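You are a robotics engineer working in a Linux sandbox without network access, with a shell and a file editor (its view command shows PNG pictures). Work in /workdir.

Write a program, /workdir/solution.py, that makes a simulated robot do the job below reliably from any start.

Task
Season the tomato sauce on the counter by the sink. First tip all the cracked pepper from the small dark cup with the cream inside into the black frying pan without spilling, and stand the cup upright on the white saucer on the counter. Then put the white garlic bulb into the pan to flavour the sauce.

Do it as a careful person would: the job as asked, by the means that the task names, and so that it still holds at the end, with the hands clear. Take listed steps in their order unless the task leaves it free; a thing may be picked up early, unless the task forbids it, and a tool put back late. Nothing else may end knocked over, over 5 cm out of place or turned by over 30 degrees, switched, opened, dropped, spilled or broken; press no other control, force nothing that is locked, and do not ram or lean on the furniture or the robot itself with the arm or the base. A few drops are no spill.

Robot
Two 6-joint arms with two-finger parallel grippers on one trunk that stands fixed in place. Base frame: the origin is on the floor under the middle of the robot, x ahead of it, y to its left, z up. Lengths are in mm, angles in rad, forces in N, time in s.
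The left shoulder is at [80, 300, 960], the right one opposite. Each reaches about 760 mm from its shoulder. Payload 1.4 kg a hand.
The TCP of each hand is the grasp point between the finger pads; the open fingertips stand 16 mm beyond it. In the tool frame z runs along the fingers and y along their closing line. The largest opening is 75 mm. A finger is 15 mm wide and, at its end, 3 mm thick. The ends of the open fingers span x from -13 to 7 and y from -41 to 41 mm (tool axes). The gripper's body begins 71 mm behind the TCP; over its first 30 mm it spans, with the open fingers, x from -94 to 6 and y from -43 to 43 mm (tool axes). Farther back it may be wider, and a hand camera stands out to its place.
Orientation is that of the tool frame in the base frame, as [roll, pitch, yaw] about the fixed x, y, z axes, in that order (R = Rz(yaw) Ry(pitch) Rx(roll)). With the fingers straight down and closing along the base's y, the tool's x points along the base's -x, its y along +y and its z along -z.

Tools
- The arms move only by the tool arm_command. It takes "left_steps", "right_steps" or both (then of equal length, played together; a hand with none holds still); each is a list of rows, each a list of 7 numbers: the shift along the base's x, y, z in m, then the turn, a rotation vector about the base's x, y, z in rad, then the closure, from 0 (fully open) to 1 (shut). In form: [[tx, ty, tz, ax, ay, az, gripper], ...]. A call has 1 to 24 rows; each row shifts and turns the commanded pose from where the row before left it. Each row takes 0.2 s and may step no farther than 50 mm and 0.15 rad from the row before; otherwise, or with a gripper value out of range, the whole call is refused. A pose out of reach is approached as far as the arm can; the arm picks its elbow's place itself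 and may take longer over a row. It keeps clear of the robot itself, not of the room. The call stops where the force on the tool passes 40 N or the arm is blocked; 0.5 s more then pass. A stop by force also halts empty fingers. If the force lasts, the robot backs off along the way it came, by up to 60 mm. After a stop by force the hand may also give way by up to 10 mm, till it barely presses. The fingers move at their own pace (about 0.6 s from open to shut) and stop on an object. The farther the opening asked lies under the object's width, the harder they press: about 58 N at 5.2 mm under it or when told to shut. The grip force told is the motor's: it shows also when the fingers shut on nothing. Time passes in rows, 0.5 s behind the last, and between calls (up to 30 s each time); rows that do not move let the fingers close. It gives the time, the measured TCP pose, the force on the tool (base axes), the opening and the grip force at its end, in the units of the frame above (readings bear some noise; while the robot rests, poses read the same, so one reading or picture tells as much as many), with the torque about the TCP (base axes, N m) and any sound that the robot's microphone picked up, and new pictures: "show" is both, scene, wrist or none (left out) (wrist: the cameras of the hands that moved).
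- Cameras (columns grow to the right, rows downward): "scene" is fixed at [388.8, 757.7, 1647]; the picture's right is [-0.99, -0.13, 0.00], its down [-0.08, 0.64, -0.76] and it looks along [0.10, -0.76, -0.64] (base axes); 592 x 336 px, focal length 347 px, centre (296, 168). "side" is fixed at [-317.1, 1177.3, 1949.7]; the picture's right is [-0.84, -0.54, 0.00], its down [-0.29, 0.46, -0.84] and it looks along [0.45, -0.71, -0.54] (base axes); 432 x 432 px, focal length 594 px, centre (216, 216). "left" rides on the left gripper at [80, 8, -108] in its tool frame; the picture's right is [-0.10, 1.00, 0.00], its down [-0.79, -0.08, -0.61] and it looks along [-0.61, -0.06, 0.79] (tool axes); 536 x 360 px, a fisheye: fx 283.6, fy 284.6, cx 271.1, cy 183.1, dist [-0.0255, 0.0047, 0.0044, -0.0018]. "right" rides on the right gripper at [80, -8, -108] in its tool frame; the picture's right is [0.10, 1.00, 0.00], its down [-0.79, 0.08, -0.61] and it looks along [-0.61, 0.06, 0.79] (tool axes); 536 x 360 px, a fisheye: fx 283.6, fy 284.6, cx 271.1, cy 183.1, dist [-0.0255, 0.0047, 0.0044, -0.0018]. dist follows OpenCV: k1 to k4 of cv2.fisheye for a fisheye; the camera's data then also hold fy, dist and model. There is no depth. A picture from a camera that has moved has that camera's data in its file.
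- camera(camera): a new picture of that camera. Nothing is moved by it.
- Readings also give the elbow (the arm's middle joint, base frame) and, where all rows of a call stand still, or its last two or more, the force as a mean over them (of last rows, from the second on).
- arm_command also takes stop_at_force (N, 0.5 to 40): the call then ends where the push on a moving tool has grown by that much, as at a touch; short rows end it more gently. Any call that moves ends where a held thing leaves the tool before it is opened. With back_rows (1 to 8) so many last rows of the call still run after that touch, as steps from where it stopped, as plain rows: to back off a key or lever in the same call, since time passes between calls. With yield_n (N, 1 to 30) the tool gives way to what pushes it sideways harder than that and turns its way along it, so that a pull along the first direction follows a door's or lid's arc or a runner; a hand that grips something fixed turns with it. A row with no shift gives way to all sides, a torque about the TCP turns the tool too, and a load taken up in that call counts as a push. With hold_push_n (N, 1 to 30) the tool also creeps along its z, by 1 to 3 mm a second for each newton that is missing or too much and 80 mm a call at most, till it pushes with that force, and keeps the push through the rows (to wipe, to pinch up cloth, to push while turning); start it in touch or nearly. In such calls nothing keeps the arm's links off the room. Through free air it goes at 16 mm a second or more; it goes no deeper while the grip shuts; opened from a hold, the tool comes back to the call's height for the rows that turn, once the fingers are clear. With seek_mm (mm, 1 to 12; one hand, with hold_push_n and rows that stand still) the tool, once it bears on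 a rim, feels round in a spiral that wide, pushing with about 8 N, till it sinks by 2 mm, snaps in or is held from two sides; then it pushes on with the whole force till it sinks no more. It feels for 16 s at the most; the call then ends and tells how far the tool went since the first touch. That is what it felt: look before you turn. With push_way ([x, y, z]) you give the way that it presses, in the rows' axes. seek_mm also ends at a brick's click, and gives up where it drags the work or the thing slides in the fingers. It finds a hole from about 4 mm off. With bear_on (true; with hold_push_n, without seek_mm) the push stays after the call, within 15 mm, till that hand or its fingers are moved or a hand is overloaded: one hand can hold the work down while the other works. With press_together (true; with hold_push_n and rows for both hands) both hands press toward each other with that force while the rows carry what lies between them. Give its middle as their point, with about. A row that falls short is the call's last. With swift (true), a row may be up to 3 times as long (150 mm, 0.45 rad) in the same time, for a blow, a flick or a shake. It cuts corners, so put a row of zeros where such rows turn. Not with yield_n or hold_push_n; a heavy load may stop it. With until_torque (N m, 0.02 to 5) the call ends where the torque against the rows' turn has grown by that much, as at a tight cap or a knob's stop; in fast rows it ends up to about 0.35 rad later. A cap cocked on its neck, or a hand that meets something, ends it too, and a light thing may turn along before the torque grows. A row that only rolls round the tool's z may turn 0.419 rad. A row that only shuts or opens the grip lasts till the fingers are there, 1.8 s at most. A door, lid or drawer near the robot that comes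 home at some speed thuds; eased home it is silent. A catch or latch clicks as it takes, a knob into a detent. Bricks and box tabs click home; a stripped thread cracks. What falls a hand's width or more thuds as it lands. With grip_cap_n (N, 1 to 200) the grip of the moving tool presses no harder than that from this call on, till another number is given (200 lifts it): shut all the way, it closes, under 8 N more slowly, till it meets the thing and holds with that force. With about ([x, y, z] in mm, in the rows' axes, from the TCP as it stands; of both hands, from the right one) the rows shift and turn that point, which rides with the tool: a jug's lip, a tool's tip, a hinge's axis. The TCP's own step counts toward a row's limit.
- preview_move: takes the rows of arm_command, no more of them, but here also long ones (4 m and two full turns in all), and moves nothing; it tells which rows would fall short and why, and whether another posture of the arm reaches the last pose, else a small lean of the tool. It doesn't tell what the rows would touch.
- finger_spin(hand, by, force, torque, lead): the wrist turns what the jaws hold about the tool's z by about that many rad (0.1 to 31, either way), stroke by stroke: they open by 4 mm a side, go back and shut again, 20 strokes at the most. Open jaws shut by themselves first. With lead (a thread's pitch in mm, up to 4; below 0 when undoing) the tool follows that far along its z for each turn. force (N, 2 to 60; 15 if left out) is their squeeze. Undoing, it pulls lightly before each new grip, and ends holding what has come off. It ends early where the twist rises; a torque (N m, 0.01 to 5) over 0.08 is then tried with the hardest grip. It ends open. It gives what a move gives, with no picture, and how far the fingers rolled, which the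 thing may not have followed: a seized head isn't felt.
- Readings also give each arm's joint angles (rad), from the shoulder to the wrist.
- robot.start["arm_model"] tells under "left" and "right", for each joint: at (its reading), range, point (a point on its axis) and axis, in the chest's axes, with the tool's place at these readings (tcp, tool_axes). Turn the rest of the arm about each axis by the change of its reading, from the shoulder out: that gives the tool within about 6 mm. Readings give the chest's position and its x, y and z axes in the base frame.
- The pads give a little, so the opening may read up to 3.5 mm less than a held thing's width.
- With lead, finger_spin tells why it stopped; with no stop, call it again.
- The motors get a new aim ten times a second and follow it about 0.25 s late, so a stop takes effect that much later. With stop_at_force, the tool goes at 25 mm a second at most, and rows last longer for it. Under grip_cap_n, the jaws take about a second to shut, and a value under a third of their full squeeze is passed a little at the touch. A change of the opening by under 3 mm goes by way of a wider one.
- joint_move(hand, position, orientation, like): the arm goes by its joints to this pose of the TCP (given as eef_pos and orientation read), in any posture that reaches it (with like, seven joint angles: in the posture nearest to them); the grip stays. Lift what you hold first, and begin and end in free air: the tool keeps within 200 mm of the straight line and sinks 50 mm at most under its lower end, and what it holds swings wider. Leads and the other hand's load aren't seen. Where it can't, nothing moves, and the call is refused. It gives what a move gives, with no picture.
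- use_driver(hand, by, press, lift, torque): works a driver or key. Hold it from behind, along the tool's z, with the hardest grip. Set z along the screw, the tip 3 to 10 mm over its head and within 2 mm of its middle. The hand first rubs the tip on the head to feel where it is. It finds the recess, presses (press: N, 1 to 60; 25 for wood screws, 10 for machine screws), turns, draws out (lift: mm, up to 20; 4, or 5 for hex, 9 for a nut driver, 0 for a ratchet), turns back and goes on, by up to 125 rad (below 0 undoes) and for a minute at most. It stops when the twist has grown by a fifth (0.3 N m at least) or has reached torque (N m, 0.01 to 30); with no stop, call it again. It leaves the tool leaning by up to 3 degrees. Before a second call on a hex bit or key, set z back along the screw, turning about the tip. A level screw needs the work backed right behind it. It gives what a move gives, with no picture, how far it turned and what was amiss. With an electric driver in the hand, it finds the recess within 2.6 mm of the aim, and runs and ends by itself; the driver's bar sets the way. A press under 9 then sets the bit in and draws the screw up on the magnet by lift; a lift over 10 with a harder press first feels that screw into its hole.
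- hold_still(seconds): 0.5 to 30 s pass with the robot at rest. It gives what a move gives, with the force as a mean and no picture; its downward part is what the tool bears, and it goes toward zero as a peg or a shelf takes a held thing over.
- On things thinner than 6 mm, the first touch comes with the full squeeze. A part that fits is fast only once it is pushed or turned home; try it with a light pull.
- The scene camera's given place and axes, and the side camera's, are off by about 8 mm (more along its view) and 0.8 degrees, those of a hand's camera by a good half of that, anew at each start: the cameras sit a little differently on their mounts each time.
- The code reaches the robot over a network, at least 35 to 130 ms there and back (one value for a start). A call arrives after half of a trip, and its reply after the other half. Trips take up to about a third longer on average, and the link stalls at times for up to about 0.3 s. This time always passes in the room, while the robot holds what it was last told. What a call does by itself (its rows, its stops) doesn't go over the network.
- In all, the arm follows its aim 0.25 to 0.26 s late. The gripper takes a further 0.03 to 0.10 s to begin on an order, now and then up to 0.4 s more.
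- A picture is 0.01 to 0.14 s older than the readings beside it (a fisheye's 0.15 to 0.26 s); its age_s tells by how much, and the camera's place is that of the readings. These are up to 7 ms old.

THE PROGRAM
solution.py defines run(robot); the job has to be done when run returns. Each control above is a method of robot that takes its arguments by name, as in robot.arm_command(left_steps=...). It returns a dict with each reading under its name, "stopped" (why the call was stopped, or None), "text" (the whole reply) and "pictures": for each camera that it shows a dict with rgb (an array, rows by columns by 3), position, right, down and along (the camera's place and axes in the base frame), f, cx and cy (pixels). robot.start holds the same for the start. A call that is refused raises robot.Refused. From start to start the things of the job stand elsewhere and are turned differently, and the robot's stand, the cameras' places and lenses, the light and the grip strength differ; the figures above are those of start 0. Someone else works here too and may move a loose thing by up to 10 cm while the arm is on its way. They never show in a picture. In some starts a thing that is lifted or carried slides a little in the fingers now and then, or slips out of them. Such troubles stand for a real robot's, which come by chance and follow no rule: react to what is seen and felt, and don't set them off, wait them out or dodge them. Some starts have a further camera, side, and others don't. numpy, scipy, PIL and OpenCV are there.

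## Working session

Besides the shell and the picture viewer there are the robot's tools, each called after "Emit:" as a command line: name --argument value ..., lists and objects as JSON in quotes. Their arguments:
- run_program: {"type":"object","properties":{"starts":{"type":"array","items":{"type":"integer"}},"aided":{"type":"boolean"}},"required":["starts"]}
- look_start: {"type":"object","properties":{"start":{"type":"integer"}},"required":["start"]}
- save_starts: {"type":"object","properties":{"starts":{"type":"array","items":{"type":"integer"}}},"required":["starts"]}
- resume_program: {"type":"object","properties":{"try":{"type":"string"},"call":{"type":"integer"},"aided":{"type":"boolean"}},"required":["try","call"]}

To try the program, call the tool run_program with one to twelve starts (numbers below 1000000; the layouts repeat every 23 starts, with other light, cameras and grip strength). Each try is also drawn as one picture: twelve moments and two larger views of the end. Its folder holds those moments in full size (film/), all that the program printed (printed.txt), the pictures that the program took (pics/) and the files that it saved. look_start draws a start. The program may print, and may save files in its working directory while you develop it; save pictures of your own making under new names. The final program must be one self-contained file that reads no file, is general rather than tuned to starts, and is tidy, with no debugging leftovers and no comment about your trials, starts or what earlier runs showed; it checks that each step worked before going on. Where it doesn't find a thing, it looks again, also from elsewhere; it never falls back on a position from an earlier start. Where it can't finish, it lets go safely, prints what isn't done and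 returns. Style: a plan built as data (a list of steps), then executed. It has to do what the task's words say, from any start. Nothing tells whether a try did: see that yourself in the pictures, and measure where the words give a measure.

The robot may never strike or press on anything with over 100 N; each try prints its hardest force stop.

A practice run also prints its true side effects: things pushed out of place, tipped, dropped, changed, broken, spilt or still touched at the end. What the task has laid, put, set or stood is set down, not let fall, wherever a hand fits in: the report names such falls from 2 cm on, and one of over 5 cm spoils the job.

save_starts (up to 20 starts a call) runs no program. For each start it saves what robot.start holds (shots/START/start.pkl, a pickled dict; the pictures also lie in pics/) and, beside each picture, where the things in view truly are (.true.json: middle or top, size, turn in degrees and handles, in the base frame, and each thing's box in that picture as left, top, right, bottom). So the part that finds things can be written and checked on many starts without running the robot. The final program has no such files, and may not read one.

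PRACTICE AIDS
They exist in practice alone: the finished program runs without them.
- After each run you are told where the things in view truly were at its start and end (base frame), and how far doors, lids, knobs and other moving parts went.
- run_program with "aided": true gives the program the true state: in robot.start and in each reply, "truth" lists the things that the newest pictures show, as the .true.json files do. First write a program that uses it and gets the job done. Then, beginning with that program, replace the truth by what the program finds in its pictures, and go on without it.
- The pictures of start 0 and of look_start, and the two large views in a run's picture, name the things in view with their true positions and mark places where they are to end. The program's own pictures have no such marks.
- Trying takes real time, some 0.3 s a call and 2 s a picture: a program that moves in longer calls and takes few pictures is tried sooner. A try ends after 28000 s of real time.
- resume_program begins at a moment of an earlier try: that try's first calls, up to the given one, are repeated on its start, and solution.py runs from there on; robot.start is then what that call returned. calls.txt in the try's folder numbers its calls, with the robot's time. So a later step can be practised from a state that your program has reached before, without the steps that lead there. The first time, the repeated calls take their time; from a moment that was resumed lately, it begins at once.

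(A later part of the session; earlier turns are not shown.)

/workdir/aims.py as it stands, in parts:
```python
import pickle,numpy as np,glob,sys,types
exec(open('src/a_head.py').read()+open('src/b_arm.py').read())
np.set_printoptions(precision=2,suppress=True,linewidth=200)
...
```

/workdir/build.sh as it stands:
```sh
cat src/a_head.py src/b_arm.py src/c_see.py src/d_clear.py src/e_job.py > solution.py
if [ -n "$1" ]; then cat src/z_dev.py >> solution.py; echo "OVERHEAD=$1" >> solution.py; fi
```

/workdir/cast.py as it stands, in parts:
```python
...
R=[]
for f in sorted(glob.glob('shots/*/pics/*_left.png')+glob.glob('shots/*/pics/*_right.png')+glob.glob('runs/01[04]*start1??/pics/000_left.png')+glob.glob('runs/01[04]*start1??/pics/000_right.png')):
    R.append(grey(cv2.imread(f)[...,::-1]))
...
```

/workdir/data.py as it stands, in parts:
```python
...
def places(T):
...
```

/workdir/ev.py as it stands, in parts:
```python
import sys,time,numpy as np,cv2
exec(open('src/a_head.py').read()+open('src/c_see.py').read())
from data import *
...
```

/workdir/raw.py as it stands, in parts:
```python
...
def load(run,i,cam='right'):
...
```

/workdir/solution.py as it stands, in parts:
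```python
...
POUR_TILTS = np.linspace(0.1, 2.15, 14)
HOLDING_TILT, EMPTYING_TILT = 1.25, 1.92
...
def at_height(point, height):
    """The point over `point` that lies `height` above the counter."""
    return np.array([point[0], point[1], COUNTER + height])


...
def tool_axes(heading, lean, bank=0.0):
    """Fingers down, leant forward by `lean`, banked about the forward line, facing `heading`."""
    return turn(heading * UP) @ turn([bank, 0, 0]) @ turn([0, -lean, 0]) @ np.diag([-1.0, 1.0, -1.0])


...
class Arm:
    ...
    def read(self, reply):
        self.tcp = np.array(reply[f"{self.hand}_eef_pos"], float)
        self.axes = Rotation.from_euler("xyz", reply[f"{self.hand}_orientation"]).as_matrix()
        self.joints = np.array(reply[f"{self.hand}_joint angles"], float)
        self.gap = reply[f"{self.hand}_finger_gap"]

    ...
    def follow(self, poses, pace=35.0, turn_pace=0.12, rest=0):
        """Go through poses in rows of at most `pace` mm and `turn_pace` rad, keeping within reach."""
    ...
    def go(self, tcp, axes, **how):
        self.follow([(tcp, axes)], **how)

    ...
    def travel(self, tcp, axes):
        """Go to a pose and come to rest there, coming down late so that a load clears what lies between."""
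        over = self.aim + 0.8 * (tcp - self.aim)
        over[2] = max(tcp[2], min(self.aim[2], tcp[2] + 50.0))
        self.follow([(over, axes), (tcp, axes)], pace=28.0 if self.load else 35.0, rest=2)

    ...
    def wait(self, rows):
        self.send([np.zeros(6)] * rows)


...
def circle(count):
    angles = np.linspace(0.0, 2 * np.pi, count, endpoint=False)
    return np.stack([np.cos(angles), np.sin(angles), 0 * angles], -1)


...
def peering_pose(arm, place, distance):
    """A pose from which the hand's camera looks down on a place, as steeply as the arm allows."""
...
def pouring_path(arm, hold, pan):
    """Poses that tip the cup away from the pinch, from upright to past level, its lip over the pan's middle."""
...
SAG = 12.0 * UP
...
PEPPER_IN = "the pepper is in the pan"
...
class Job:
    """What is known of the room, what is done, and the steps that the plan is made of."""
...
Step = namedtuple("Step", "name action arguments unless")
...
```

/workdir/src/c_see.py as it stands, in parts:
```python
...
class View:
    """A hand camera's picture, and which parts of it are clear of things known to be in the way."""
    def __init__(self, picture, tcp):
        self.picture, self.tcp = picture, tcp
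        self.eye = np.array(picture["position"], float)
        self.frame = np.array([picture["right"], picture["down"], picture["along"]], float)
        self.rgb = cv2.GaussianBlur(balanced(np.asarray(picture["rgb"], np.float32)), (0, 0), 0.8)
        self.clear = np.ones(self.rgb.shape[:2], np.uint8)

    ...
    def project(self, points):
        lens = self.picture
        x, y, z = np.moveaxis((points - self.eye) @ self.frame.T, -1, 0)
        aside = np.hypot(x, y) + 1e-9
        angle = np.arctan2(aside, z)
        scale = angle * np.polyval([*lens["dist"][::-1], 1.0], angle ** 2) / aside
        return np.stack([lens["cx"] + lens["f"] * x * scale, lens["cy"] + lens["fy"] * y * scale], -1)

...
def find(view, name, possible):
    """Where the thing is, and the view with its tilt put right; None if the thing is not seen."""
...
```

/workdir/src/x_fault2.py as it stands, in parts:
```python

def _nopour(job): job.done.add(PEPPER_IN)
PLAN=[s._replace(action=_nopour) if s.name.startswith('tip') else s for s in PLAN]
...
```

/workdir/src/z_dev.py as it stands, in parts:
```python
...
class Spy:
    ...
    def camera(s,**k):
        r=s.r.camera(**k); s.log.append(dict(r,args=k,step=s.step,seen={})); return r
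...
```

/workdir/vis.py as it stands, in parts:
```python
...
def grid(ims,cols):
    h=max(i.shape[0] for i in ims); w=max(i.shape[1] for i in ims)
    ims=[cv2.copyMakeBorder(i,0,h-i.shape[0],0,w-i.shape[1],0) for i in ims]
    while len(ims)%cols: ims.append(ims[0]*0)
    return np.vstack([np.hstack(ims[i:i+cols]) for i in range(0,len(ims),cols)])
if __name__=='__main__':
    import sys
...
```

```bash
cd /workdir && cat src/z_dev.py; cat > src/x_watch.py <<'EOF'

_ST={}
def _pour(self):
    arm, pan = self.left, self.places["pan"]
    cam=lambda h: self.robot.camera(camera=h)
    if _ST['saucer']:
        pan=self.places['saucer']
    path = [(tcp + SAG, axes) for tcp, axes in pouring_path(arm, self.hold, pan)]
    brink = int(np.searchsorted(POUR_TILTS, HOLDING_TILT))
    if not _ST['saucer']:
        self.right.go(at_height(pan,175)+[-120,-110,0],tool_axes(0.55,0.75),rest=2)
    arm.travel(*path[0])
    arm.follow(path[1:brink], pace=25.0, rest=1)
    cam('right')
    for p in path[brink:]:
        arm.follow([p], pace=20.0, turn_pace=0.035); cam('left'); cam('right')
    for _ in range(2):
        arm.wait(4); cam('left'); cam('right')
    arm.follow(path[-2::-1])
    self.done.add(PEPPER_IN)
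def _watch(self):
    self.left.go(*peering_pose(self.left, self.places["saucer"]-[40,0,0], 100.0), rest=2)
    self.right.go(*peering_pose(self.right, self.places["pan"]-[30,0,0], 70.0), rest=2)
    for _ in range(1 if _ST['saucer'] else 4):
        self.robot.camera(camera='left'); self.robot.camera(camera='right'); self.robot.hold_still(seconds=3)
PLAN=[s._replace(action=_pour) if s.name.startswith('tip') else s for s in PLAN][:5]+[Step('back',Job.put_back,('left',),set()),Step('watch',_watch,(),set())]
ATTEMPTS=1
_run2=run
def run(robot):
    x=[t for t in robot.start['truth'] if t['name']=='pepper cup'][0]['centre'][0]
    _ST['saucer']=abs(x-594)>2; _run2(robot)
EOF
sh build.sh 0; cat src/x_watch.py >> solution.py
```

```text
import pickle
class Spy:
    def __init__(s,robot):
        s.r=robot; s.start=robot.start; s.Refused=robot.Refused; s.log=[robot.start]; s.step=''
    def arm_command(s,**k):
        r=s.r.arm_command(**k); s.log.append(dict(r,args=k,step=s.step)); return r
    def camera(s,**k):
        r=s.r.camera(**k); s.log.append(dict(r,args=k,step=s.step,seen={})); return r
def _named(step):
    def act(job,*a):
        job.robot.step=step.action.__name__
        if OVERHEAD and job.robot.step=='pick_cup' and job.places['cup'][0]<600 and not job.picked_at:
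            job.robot.step='overhead'; c=job.places['cup']; h=job.left.heading_to(c)
            job.left.go(at_height(c,131.0)+15*ahead(h),tool_axes(h,0.15),rest=2); job.view(job.left); job.robot.step='pick_cup'
        step.action(job,*a)
    return step._replace(action=act)
PLAN=[_named(s) for s in PLAN]
_run=run
def run(robot):
    spy=Spy(robot); G=globals()
    def logged(name,f):
        def g(*a):
            r=f(*a); last=next(l for l in spy.log[::-1] if 'seen' in l)
            last['seen'][a[1] if name=='find' else name]=r if r is None else tuple(r) if name=='find_hold' else r[0] if name=='find' else r; return r
        return g
    old={n:G[n] for n in('find','find_hold','find_sponge','find_wall','pepper_share','find_camera_offset')}
    for n,f in old.items(): G[n]=logged(n,f)
    NEIGHBOURS.update(cup=('sponge',find_sponge),garlic=('wall',find_wall))
    try: _run(spy)
    finally: G.update(old); pickle.dump(spy.log,open('log.pkl','wb'))
```

Emit:
run_program --starts '[146,147]' --aided true

```text
start 146: the program crashed; ended at 66 s after 57 calls; force stops 0; side effects: none; picture: runs/023_start146/film.png
truly, at the start (base frame, mm): pepper cup middle [594.0, 190.0, 895.0], turned 127.0 degrees; frying pan middle [590.0, -162.0, 928.0], turned -35.0 degrees; saucer middle [410.0, 178.0, 882.0], turned -90.0 degrees; garlic bulb middle [470.0, -302.0, 896.0], turned -90.0 degrees; dishwasher start button middle [312.0, -280.0, 751.0], slid to -0.0 (shut 0.0, open 2.0)
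truly, at the end (base frame, mm): pepper cup middle [592.0, 192.0, 895.0], turned 143.0 degrees; frying pan middle [590.0, -162.0, 928.0], turned -35.0 degrees; saucer middle [410.0, 178.0, 882.0], turned -90.0 degrees; garlic bulb middle [470.0, -302.0, 896.0], turned -90.0 degrees; sponge middle [650.0, 330.0, 886.0]
truly, parts that move: dishwasher start button slides from 0 (shut) to 2 (open) mm: -0 at the start, -0 to -0 on the way, -0 at the end; dishwasher power button slides from 0 (shut) to 2 (open) mm: -0 at the start, -0 to -0 on the way, -0 at the end; dishwasher program dial turns from 0 (shut) to 240 (open) degrees: 0 at the start, 0 to 0 on the way, 0 at the end; dish soap pump slides from 0 (shut) to 13 (open) mm: -0 at the start, -0 to -0 on the way, -0 at the end
Traceback (most recent call last):
  File "solution.py", line 1096, in run
    _ST['saucer']=abs(x-594)>2; _run2(robot)
                                ~~~~~^^^^^^^
  File "solution.py", line 1063, in run
    try: _run(spy)
         ~~~~^^^^^
  File "solution.py", line 1028, in run
    if not any(execute(job, PLAN) for _ in range(ATTEMPTS)):
           ~~~^^^^^^^^^^^^^^^^^^^^^^^^^^^^^^^^^^^^^^^^^^^^^
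  File "solution.py", line 1028, in <genexpr>
    if not any(execute(job, PLAN) for _ in range(ATTEMPTS)):
               ~~~~~~~^^^^^^^^^^^
  File "solution.py", line 1018, in execute
    step.action(job, *step.arguments)
    ~~~~~~~~~~~^^^^^^^^^^^^^^^^^^^^^^
  File "solution.py", line 1090, in _watch
    self.robot.camera(camera='left'); self.robot.camera(camera='right'); self.robot.hold_still(seconds=3)
                                                                         ^^^^^^^^^^^^^^^^^^^^^
AttributeError: 'Spy' object has no attribute 'hold_still'

start 147: the program crashed; ended at 70 s after 59 calls; force stops 0; side effects: none; picture: runs/023_start147/film.png
truly, at the start (base frame, mm): pepper cup middle [660.0, 176.0, 895.0], turned -90.0 degrees; frying pan middle [690.0, -114.0, 928.0], turned -35.0 degrees; saucer middle [510.0, 226.0, 882.0], turned -90.0 degrees; garlic bulb middle [575.0, -263.0, 896.0], turned -90.0 degrees; dishwasher start button middle [412.0, -330.0, 751.0], slid to -0.0 (shut 0.0, open 2.0); dishwasher program dial middle [403.0, -50.0, 757.0], turned to 0.0 degrees (shut 0.0, open 240.0); dishwasher power button middle [412.0, 10.0, 751.0], slid to -0.0 (shut 0.0, open 2.0); lower oven mode dial middle [384.0, -629.0, 989.0], turned to 0.0 degrees (shut 0.0, open 270.0); sponge middle [750.0, 280.0, 886.0]
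truly, at the end (base frame, mm): pepper cup middle [658.0, 182.0, 895.0], turned -89.0 degrees; frying pan middle [690.0, -114.0, 928.0], turned -35.0 degrees; saucer middle [510.0, 226.0, 882.0], turned -90.0 degrees; garlic bulb middle [575.0, -263.0, 896.0], turned -90.0 degrees; sponge middle [750.0, 280.0, 886.0]
truly, parts that move: dishwasher start button slides from 0 (shut) to 2 (open) mm: -0 at the start, -0 to -0 on the way, -0 at the end; dishwasher program dial turns from 0 (shut) to 240 (open) degrees: 0 at the start, 0 to 0 on the way, 0 at the end; dishwasher power button slides from 0 (shut) to 2 (open) mm: -0 at the start, -0 to -0 on the way, -0 at the end; lower oven mode dial turns from 0 (shut) to 270 (open) degrees: 0 at the start, 0 to 0 on the way, 0 at the end; dish soap pump slides from 0 (shut) to 13 (open) mm: -0 at the start, -0 to -0 on the way, -0 at the end
Traceback (most recent call last):
  File "solution.py", line 1096, in run
    _ST['saucer']=abs(x-594)>2; _run2(robot)
                                ~~~~~^^^^^^^
  File "solution.py", line 1063, in run
    try: _run(spy)
         ~~~~^^^^^
  File "solution.py", line 1028, in run
    if not any(execute(job, PLAN) for _ in range(ATTEMPTS)):
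           ~~~^^^^^^^^^^^^^^^^^^^^^^^^^^^^^^^^^^^^^^^^^^^^^
  File "solution.py", line 1028, in <genexpr>
    if not any(execute(job, PLAN) for _ in range(ATTEMPTS)):
               ~~~~~~~^^^^^^^^^^^
  File "solution.py", line 1018, in execute
    step.action(job, *step.arguments)
    ~~~~~~~~~~~^^^^^^^^^^^^^^^^^^^^^^
  File "solution.py", line 1090, in _watch
    self.robot.camera(camera='left'); self.robot.camera(camera='right'); self.robot.hold_still(seconds=3)
                                                                         ^^^^^^^^^^^^^^^^^^^^^
AttributeError: 'Spy' object has no attribute 'hold_still'
```

```bash
cd /workdir && sh build.sh; ls runs/023_start146/pics | grep png | tr '\n' ' '; echo; ls runs/023_start147/pics | grep png | tail -4 | tr '\n' ' '; python - <<'EOF'
import glob,cv2
from vis import grid
ims=[]
for r in ('146','147'):
    for cam in ('left','right'):
        f=sorted(glob.glob(f'runs/023_start{r}/pics/*_{cam}.png'))[-1]
        ims.append(cv2.resize(cv2.imread(f)[:270,60:460],None,fx=2,fy=2,interpolation=cv2.INTER_CUBIC))
cv2.imwrite('v/a.png',grid(ims,2))
EOF
```

```text
000_left.png 000_right.png 000_scene.png 000_side.png 002_left.png 005_right.png 007_left.png 012_left.png 016_left.png 017_right.png 022_right.png 025_left.png 026_right.png 028_left.png 029_right.png 031_left.png 032_right.png 035_left.png 036_right.png 038_left.png 039_right.png 041_left.png 042_right.png 044_left.png 046_right.png 048_left.png 049_right.png 067_left.png 068_right.png 
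050_left.png 051_right.png 069_left.png 070_right.png 
```

View /workdir/v/a.png

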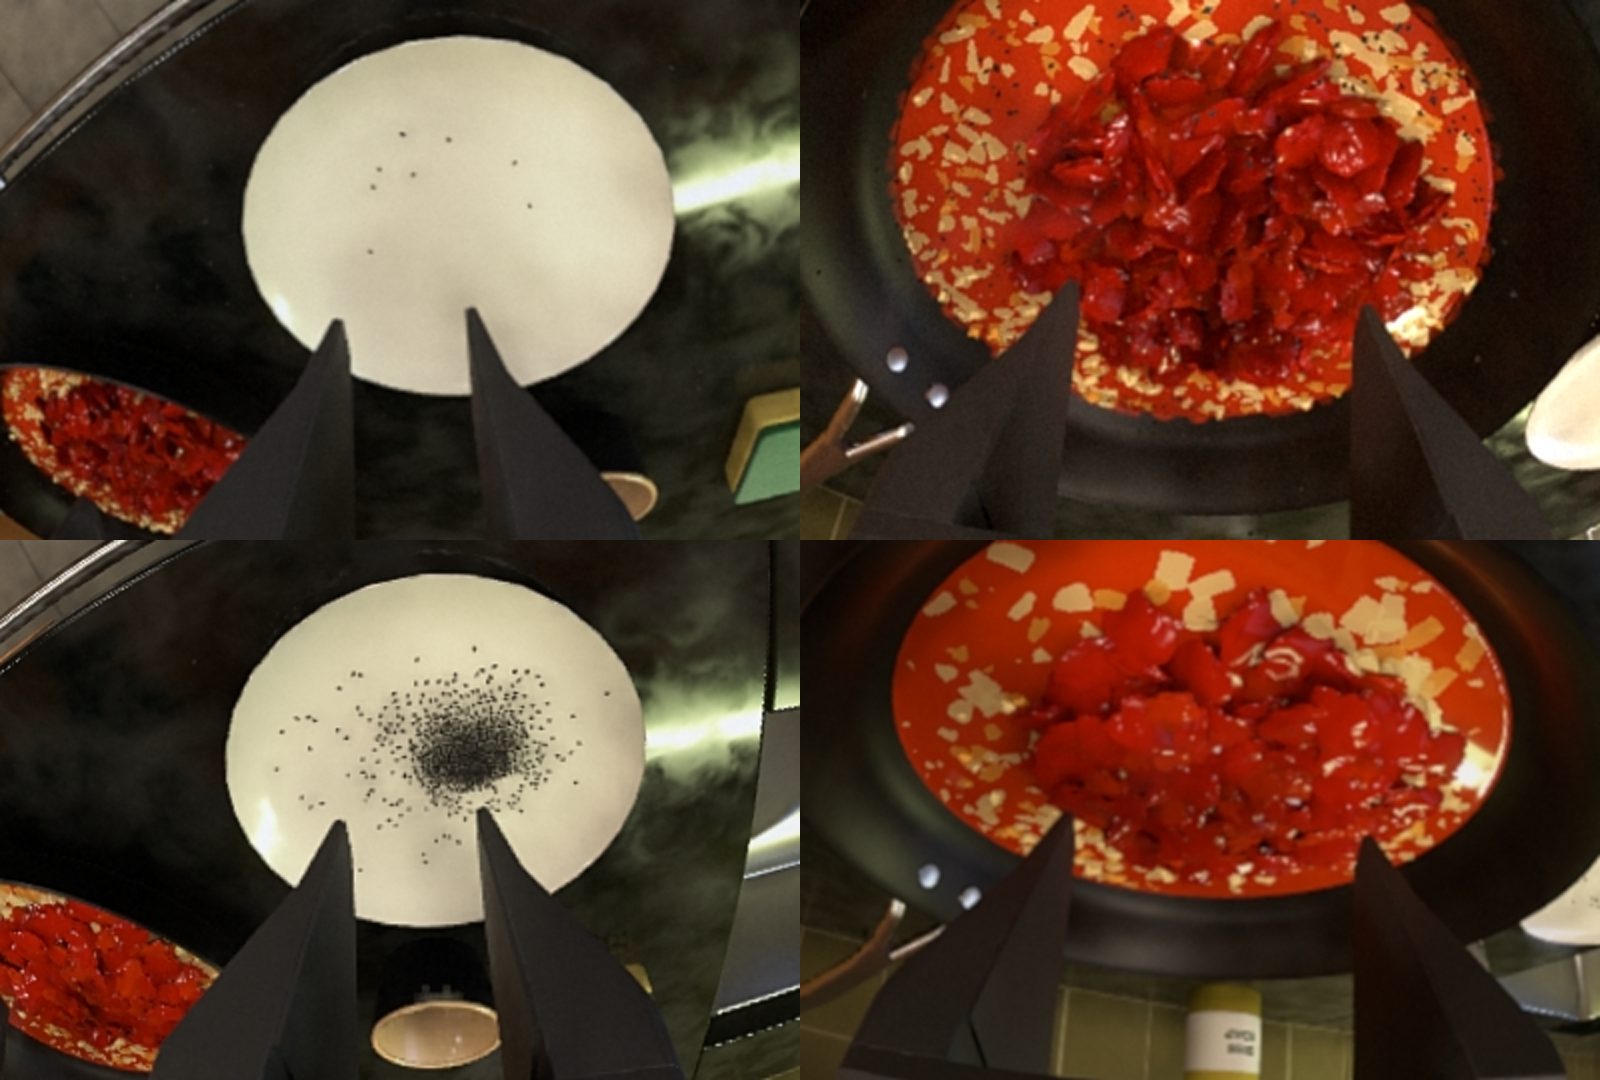

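```bash
cd /workdir && python - <<'EOF'
import glob,cv2
from vis import grid
ims=[]
for n in (29,32,36,39,42,49):
    im=cv2.imread(f'runs/023_start146/pics/{n:03d}_right.png')[:250,90:490]
    im=(255*(im/255.)**0.7).astype('uint8')
    im=cv2.resize(im,None,fx=2,fy=2,interpolation=cv2.INTER_CUBIC); cv2.putText(im,str(n),(5,20),0,0.6,(0,255,255),2); ims.append(im)
cv2.imwrite('v/a.png',grid(ims,2))
EOF
```

```text
(no output)
```

View /workdir/v/a.png

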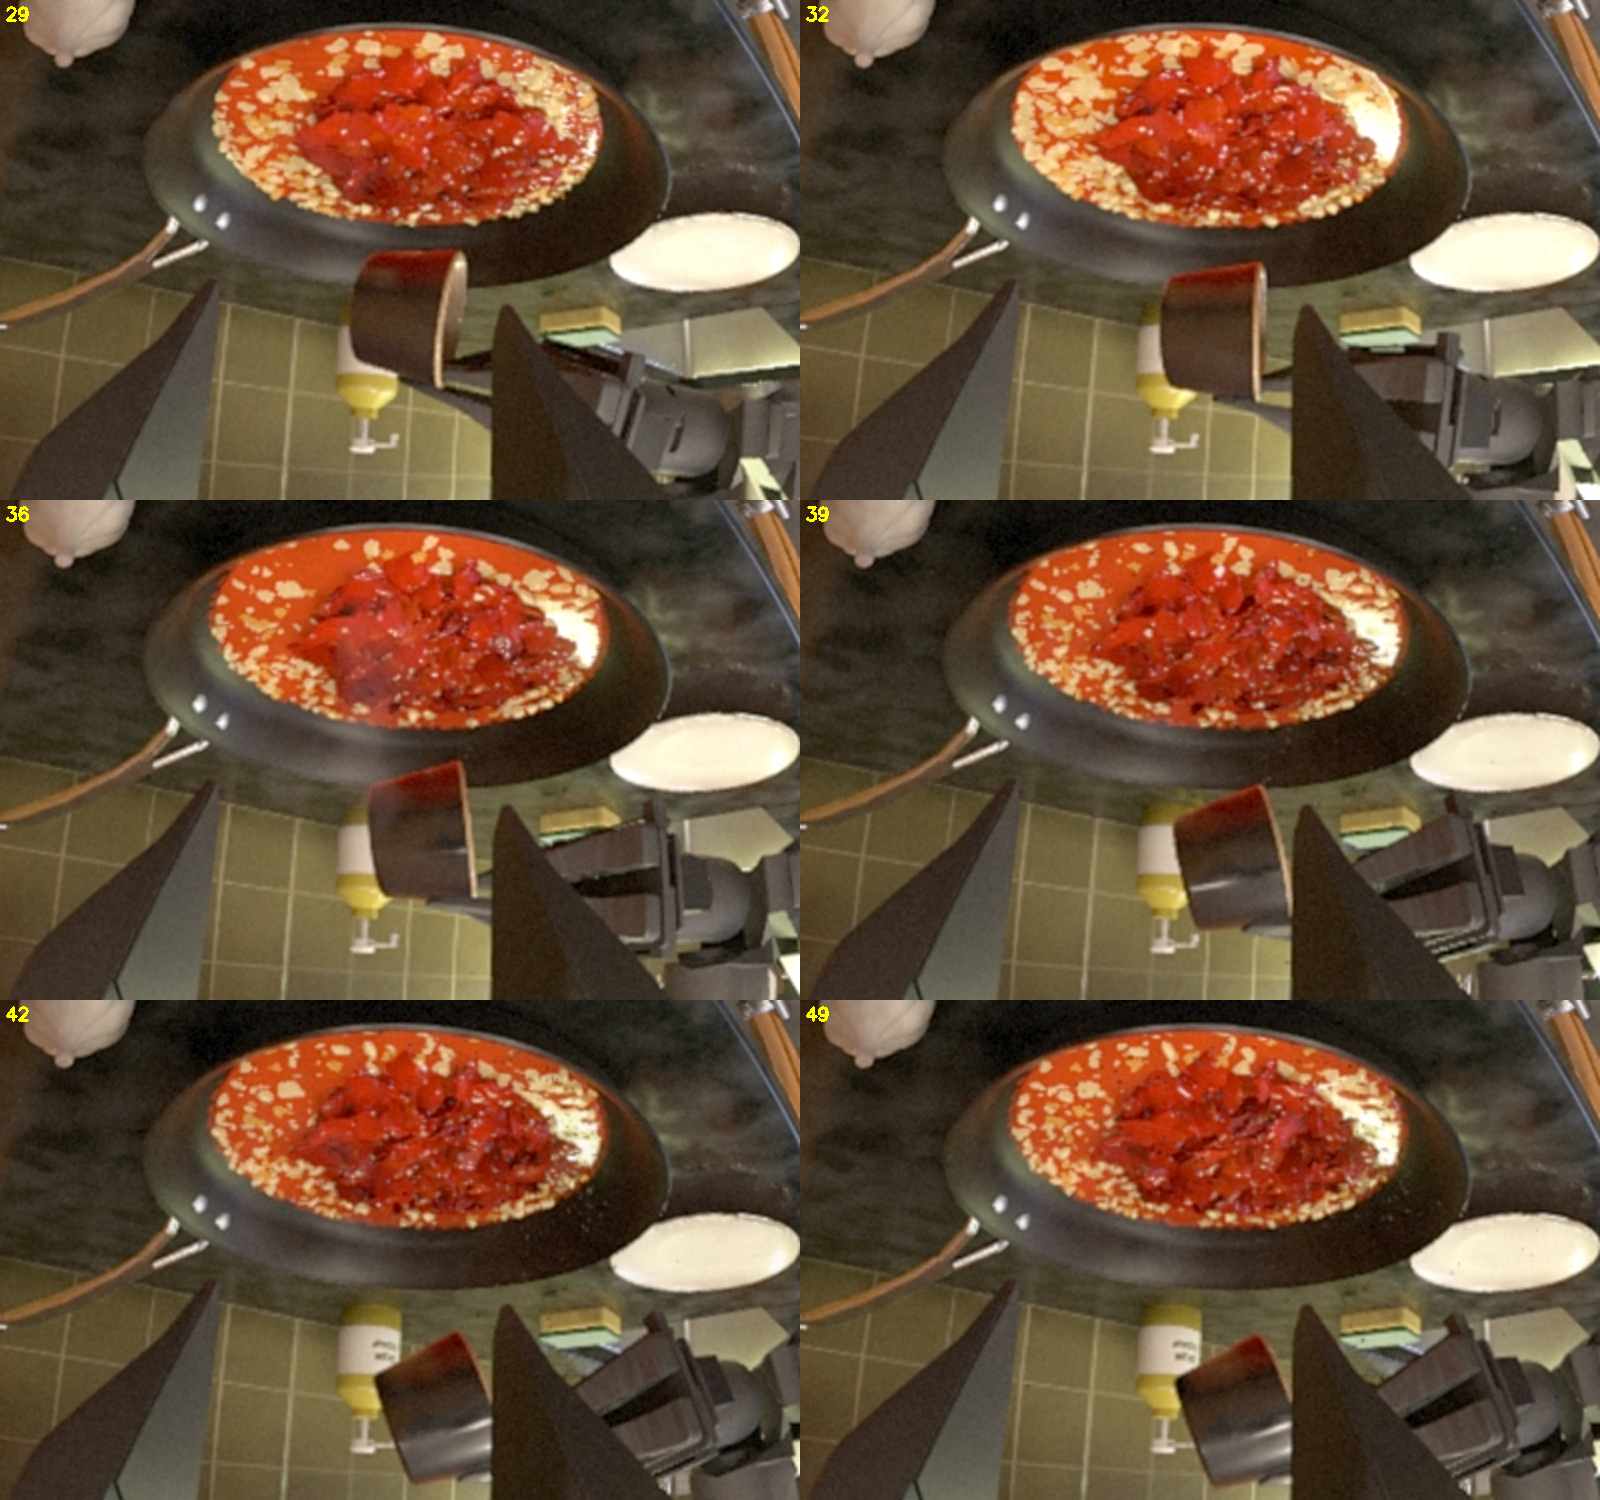

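```bash
cd /workdir && cat > specks.py <<'EOF'
import sys,glob,cv2,numpy as np,re,os
from vis import grid
def specks(f):
    im=cv2.imread(f).astype(np.float32); g=cv2.GaussianBlur(im[...,1],(0,0),0.7); s=cv2.blur(im,(5,5))
    bg=cv2.medianBlur(g.astype(np.uint8),9).astype(np.float32)
    m=((bg>110)&(s[...,0]>0.6*s[...,2])&(s[...,0]<0.99*s[...,2])&(s[...,1]>0.82*s[...,2])).astype(np.uint8)
    m=cv2.morphologyEx(cv2.morphologyEx(m,cv2.MORPH_CLOSE,np.ones((3,3),np.uint8)),cv2.MORPH_OPEN,np.ones((21,21),np.uint8)); m=cv2.erode(m,np.ones((7,7),np.uint8))
    n,lab,st,_=cv2.connectedComponentsWithStats(m)
    if n<2 or st[1:,4].max()<7000: return None
    k=1+st[1:,4].argmax(); m=lab==k
    ring=np.zeros((9,9),np.uint8); cv2.circle(ring,(4,4),3,1,1)
    d=(cv2.erode(g,ring)-g)/bg.clip(1)
    pk=(d>0.045)&(d>=cv2.dilate(d,np.ones((5,5),np.uint8)))&m
    return int(pk.sum()),int(st[k,4]),st[k,:4],f
def best(r):
    c=[x for x in (specks(f) for f in sorted(glob.glob(r+'/pics/*_left.png'))[4:]) if x]
    return max(c,key=lambda x:(x[0],x[1])) if c else None
if __name__=='__main__':
    R={}
    for r in sorted(glob.glob('runs/*')):
        k=int(r[5:8]); s=int(re.search(r'start(\d+)',r)[1])
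        if 'def _nopour' in open(r+'/solution.py').read() or k<int(sys.argv[1]): continue
        b=best(r)
        if b: R.setdefault(s%23,[]).append((k,s,b))
    ims=[]
    for l in sorted(R):
        print(l,*[f'{k}/{s}:{b[0]}' for k,s,b in R[l]])
        for k,s,b in R[l]:
            x,y,w,h=b[2]; x0=int(np.clip(x+w/2-125,0,536-250)); y0=int(np.clip(y+h/2-60,0,240))
            im=cv2.imread(b[3])[y0:y0+120,x0:x0+250].copy(); cv2.putText(im,f'L{l} {k}/{s}:{b[0]}',(2,115),0,0.5,(0,0,255),2); ims.append(im)
    cv2.imwrite('v/a.png',grid(ims,7))
EOF
python specks.py 0
```

```text
0 4/0:0 5/0:0 5/23:3 5/46:0 8/0:0 8/23:4 8/46:1 10/115:0 22/138:4
1 6/1:10 8/1:0 10/116:4 11/116:0 12/1:0 22/139:2
2 6/2:2 8/2:0 10/117:5 12/2:0 22/140:6
3 8/3:9 10/118:5 11/118:0 12/118:0 22/141:0
4 6/4:4 8/4:1 10/119:6 22/142:0
5 8/5:1 10/120:9 12/120:0 13/120:15 22/143:4
6 8/6:0 10/121:0 22/144:0
7 8/7:0 10/122:5 22/145:0
8 8/8:0 10/123:0 22/146:11 23/146:8
9 10/124:2 12/124:0 22/147:4 23/147:129
10 6/10:3 8/10:0 14/125:9 22/148:1
11 9/11:3 11/11:0 14/126:0
12 9/12:2 14/127:1
13 9/13:0 10/13:0 14/128:0
14 9/14:1 12/14:0 14/129:9
15 9/15:4 14/130:1
16 9/16:0 10/16:0 14/131:0
17 9/17:0 14/132:1
18 9/18:6 14/133:0
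19 9/19:1 12/19:0 14/134:6
20 9/20:2 14/135:3
21 9/21:0 14/136:1
22 9/22:0 22/137:0
```

```bash
cd /workdir && cat > lips.py <<'EOF'
import sys,glob,pickle,os,numpy as np
from data import places
from specks import best
from scipy.spatial.transform import Rotation as Rot
np.set_printoptions(precision=0,suppress=True)
out=[]
for r in sorted(glob.glob('runs/*')):
    if not os.path.exists(r+'/log.pkl') or int(r[5:8])<int(sys.argv[1]): continue
    log=pickle.load(open(r+'/log.pkl','rb')); T={}; S=[]; last={}; ax=None
    for l in log:
        T.update({t['name']:t for t in l.get('truth',[])}); last=dict(last,**l)
        if 'pepper cup' not in T: continue
        R=Rot.from_euler('xyz',last['left_orientation']).as_matrix(); p=np.array(last['left_eef_pos'])
        fresh=any(t['name']=='pepper cup' for t in l.get('truth',[]))
        if last['left_finger_gap']<20 and ax is None and fresh and 'pictures' in l and l['pictures']: ax=R.T@[0,0,1]; c=R.T@(np.array(T['pepper cup']['centre'])-p)
        if ax is not None and last['left_finger_gap']<20:
            a=R@ax; d=a[2]*a-[0,0,1]; d/=np.linalg.norm(d)+1e-9
            cen=np.array(T['pepper cup']['centre']) if fresh else p+R@c
            S.append((np.arccos(min(1,a[2])),cen+25*a+38*d,last['time_s'],fresh))
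    if not S or max(s[0] for s in S)<1.8: continue
    i=int(np.argmax([s[0] for s in S])); pan=places(T)['pan']; b=best(r)
    out.append((b[0] if b else -1,r[5:],S[i][1]-pan,round(S[i][0],2),S[i][3],S[i-1][1]-pan,round(S[i-1][0],2),round(S[i][2]-S[i-1][2],1)))
for o in sorted(out,key=lambda o:o[0]): print(*o)
EOF
python lips.py 0
```

```text
-1 007_start1 [-54. 263. 121.] 1.83 True [-37. -16.  55.] 1.69 2.2
0 004_start0 [ 75. 292. -33.] 1.86 True [ 75. 292. -33.] 1.86 0.9
0 005_start0 [-15.  -5. 145.] 2.1 True [-12.  -4. 114.] 1.95 1.7
0 005_start46 [-20.  -5. 140.] 2.1 True [-18.  -5. 112.] 1.95 1.6
0 008_start0 [ -38. -108.   97.] 1.82 True [ -34. -102.   63.] 1.19 4.2
0 008_start1 [-20.   6. 126.] 1.84 True [-14.   8.  83.] 1.2 2.8
0 008_start10 [-18.   8. 125.] 1.83 True [-10.   8.  93.] 1.21 5.2
0 008_start2 [-36. -92.  95.] 1.83 True [-35. -86.  61.] 1.2 4.2
0 008_start6 [-11.   5. 108.] 1.82 True [-11.   6. 100.] 1.76 1.9
0 008_start7 [-8. 18. 79.] 1.84 True [-10.  18.  73.] 1.8 1.4
0 008_start8 [-14.  11. 101.] 1.84 True [-12.  13.  72.] 1.21 3.3
0 009_start13 [ 35.  53. 116.] 2.06 True [35. 58. 82.] 1.77 3.4
0 009_start16 [ 3.  6. 91.] 2.04 True [-5. 11. 47.] 1.72 3.6
0 009_start17 [ 0. 21. 72.] 2.04 True [-6. 27. 32.] 1.73 3.5
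0 009_start21 [-3. 34. 84.] 2.07 True [-8. 38. 48.] 1.75 3.5
0 009_start22 [  1. -10.  96.] 2.08 True [-3. -6. 57.] 1.78 3.3
0 010_start115 [-28.   5. 122.] 2.04 True [-26.   9.  84.] 1.76 3.4
0 010_start121 [-19.   7. 131.] 2.08 True [-18.  10.  90.] 1.78 3.5
0 010_start123 [-24.   8. 120.] 2.02 True [-23.  12.  80.] 1.72 3.6
0 010_start13 [-17.   9. 123.] 2.07 True [-18.  12.  84.] 1.77 3.4
0 010_start16 [ 2. 16. 89.] 2.03 True [-5. 19. 49.] 1.72 3.5
1 008_start4 [-8. 21. 75.] 1.84 True [-9. 21. 72.] 1.82 1.3
1 008_start46 [-13. 176. 110.] 1.83 True [-10. 182.  85.] 1.22 4.4
1 008_start5 [-4. 21. 86.] 1.84 True [-8. 26. 58.] 1.2 2.8
1 009_start14 [  3.   4. 114.] 2.07 True [-0. 10. 69.] 1.78 3.4
1 009_start19 [ 28. -15. 117.] 2.1 True [ 23. -11.  59.] 1.79 3.5
2 006_start2 [ -8.  -3. 133.] 2.09 True [-11.   3.  63.] 1.31 4.5
2 009_start12 [-0. 15. 87.] 2.09 True [-9. 22. 44.] 1.79 3.4
2 009_start20 [  9.  -1. 116.] 2.11 True [ 5.  4. 66.] 1.8 3.3
2 010_start124 [ 1.  2. 99.] 2.05 True [-6.  6. 55.] 1.75 3.6
3 005_start23 [-14.  -0. 144.] 2.1 True [-12.  -1. 112.] 1.95 1.6
3 006_start10 [-16.  -6. 159.] 2.09 True [-7. -6. 87.] 1.32 4.4
3 009_start11 [  5. -20. 104.] 2.06 True [ -1. -15.  56.] 1.76 3.3
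4 006_start4 [-5.  0. 94.] 2.07 True [-11.   7.  55.] 1.34 3.8
4 008_start23 [-18.   9. 112.] 1.84 True [-14.  11.  73.] 1.2 2.8
4 009_start15 [ 15.  -1. 105.] 2.06 True [11.  3. 60.] 1.76 3.3
4 010_start116 [-17. -14. 139.] 2.05 True [-17. -11.  93.] 1.76 3.4
5 010_start117 [-19.  28. 119.] 2.05 True [-21.  32.  75.] 1.74 3.6
5 010_start118 [-12.  -8. 132.] 2.06 True [-9. -5. 81.] 1.77 3.4
5 010_start122 [ -9.  -1. 104.] 2.07 True [-12.   3.  64.] 1.75 3.4
6 009_start18 [-30.   9. 125.] 2.04 True [-29.  11.  83.] 1.75 3.6
6 010_start119 [-11.  11.  93.] 2.05 True [-13.  15.  57.] 1.73 3.4
8 023_start146 [-17.  21. 117.] 2.05 True [-17.  21. 117.] 2.04 1.5
9 008_start3 [-13.  11. 113.] 1.84 True [-12.  12.  74.] 1.2 2.8
9 010_start120 [ -5.  11. 108.] 2.07 True [-9. 15. 61.] 1.77 3.4
10 006_start1 [-17.  -9. 155.] 2.08 True [-11.  -7.  81.] 1.3 4.4
15 013_start120 [ -3. 157. 103.] 2.06 True [ -9. 159.  59.] 1.77 3.7
129 023_start147 [-65. 278.  97.] 2.06 True [-68. 281.  71.] 1.92 2.2
```

```bash
cd /workdir && cat > top.py <<'EOF'
import sys,glob,json,numpy as np,cv2
exec(open('src/a_head.py').read()+open('src/c_see.py').read())
from vis import grid
def load(f):
    j=json.load(open(f[:-3]+'json')); j=dict(j,rgb=cv2.imread(f)[...,::-1]); return j
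def top(f,s=1.25,R=160):
    p=load(f); v=View(p,np.array(p['position'])+110*np.array(p['along'])); r=find(v,'pan',lambda c:True)
    if r is None: return np.zeros((int(2*R*s),)*2+(3,),np.uint8)
    c,v=r; u=(np.arange(int(2*R*s))-R*s)/s; Y,X=np.meshgrid(-u,-u)
    px=v.project(c+np.stack([X,Y,0*X],-1)).astype(np.float32)
    im=cv2.remap(cv2.imread(f),px[...,0],px[...,1],cv2.INTER_CUBIC); im=(255*(im/255.)**0.75).astype('uint8')
    cv2.putText(im,f[5:].replace('/pics/',' ')[:-4],(5,15),0,0.5,(0,255,255),1); return im
if __name__=='__main__':
    ims=[]
    for a in sys.argv[2:]:
        r,ix=a.split(':'); F=sorted(glob.glob(f'runs/{r}/pics/*_right.png'))
        ims+=[top(F[int(i)]) for i in ix.split(',')]
    cv2.imwrite('v/a.png',grid(ims,int(sys.argv[1])))
EOF
cat runs/022_start141/pics/077_right.json | head -c 600; python top.py 4 022_start141:1,4,5,-1 022_start148:1,4,5,-1 022_start146:1,4,5,-1
```

```text
{"position": [378.9, -139.2, 1059.8], "right": [-0.551, 0.8336, -0.0359], "down": [0.3728, 0.2844, 0.8832], "along": [0.7466, 0.4734, -0.4675], "f": 283.6, "cx": 271.1, "cy": 183.1, "fy": 284.6, "dist": [-0.0255, 0.0047, 0.0044, -0.0018], "model": "fisheye", "age_s": 0.198}
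```

View /workdir/v/a.png

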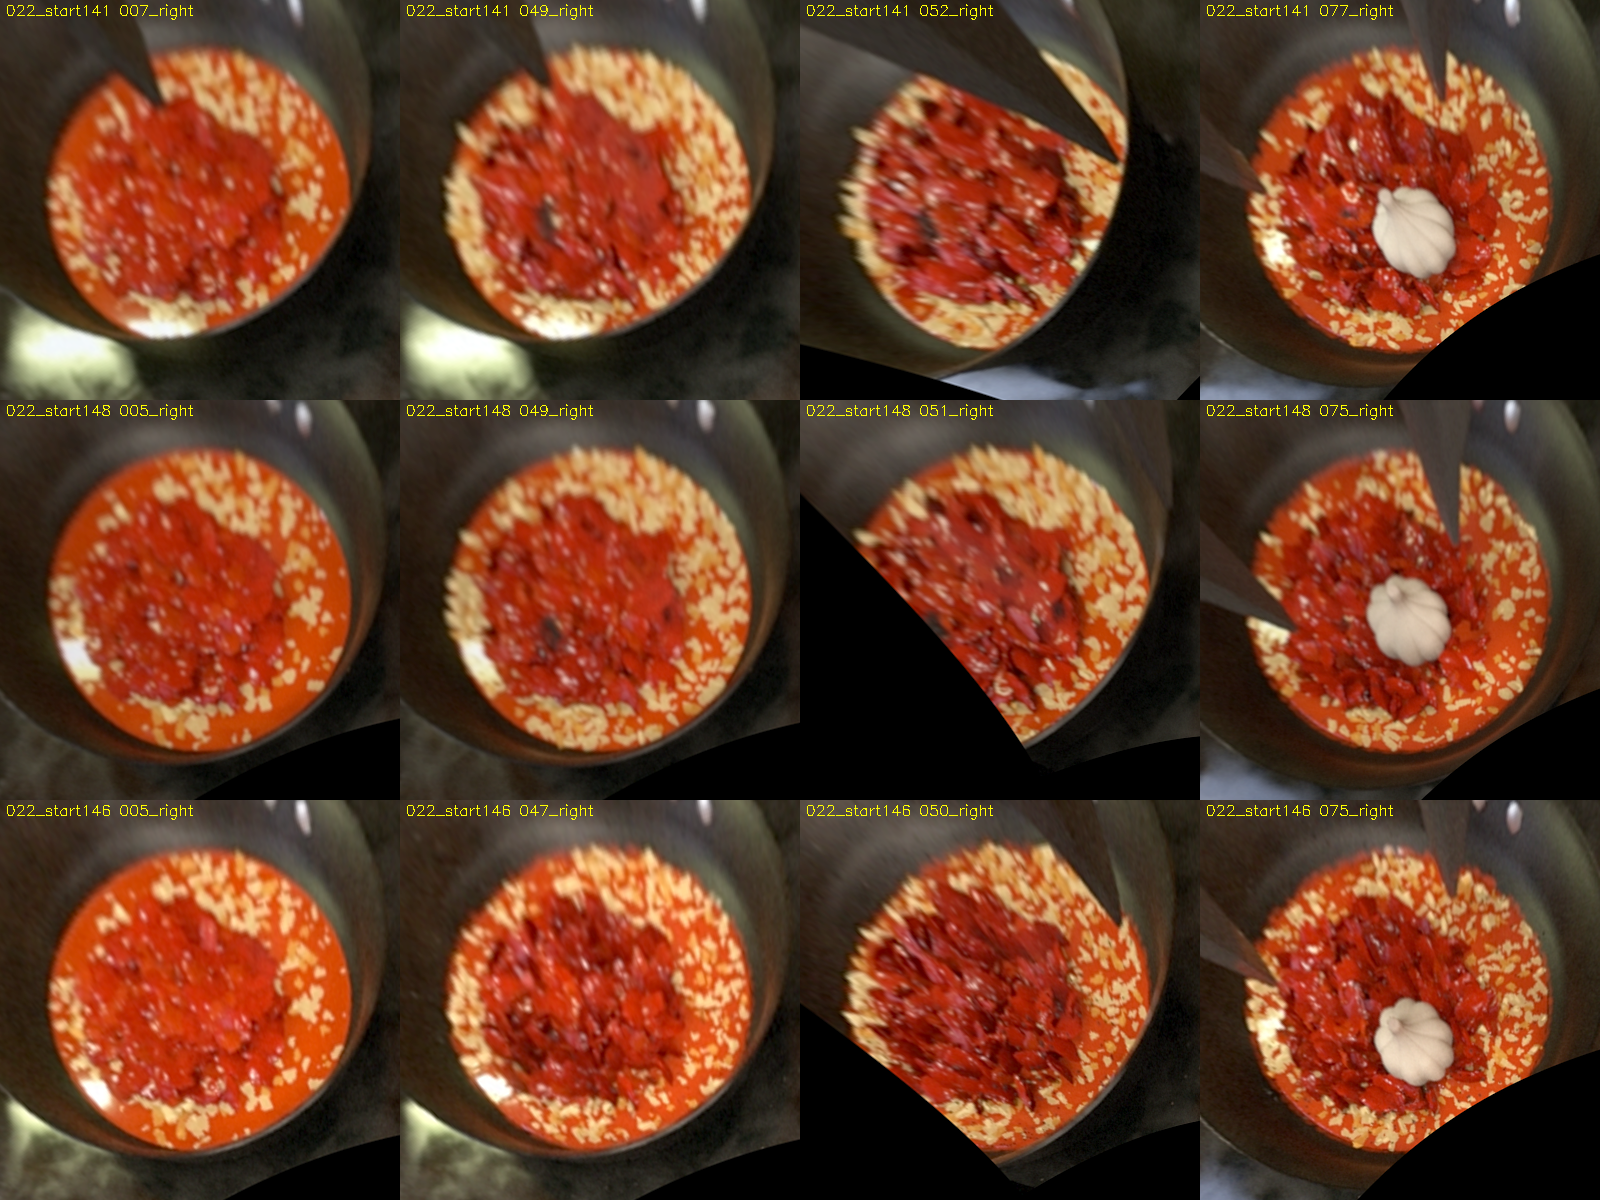

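```bash
cd /workdir && cat > sharp.py <<'EOF'
from specks import *
ims=[]
for r in sorted(glob.glob('runs/'+sys.argv[1]+'_*')):
    F=sorted(glob.glob(r+'/pics/*_left.png')); f=F[int(sys.argv[2])]
    g=cv2.imread(f)[...,1].astype(np.float32); gs=cv2.GaussianBlur(g,(0,0),0.8)
    gr=np.hypot(cv2.Sobel(g,cv2.CV_32F,1,0,ksize=1),cv2.Sobel(g,cv2.CV_32F,0,1,ksize=1))/2; k=np.ones((9,9),np.uint8); rng=cv2.dilate(gs,k)-cv2.erode(gs,k)
    sh=np.percentile((gr/rng.clip(1))[rng>120],95)
    bg=cv2.medianBlur(gs.astype(np.uint8),11).astype(np.float32)
    im=np.clip(200+900*(gs-bg)/(bg+40),0,255).astype(np.uint8)[:125,165:435]
    im=cv2.cvtColor(cv2.resize(im,None,fx=2,fy=2),cv2.COLOR_GRAY2BGR); cv2.putText(im,f'{r[9:]} sharp {sh:.2f}',(3,243),0,0.6,(0,0,255),2); ims.append(im)
cv2.imwrite('v/a.png',grid(ims,3))
EOF
python sharp.py 022 -3
```

```text
(no output)
```

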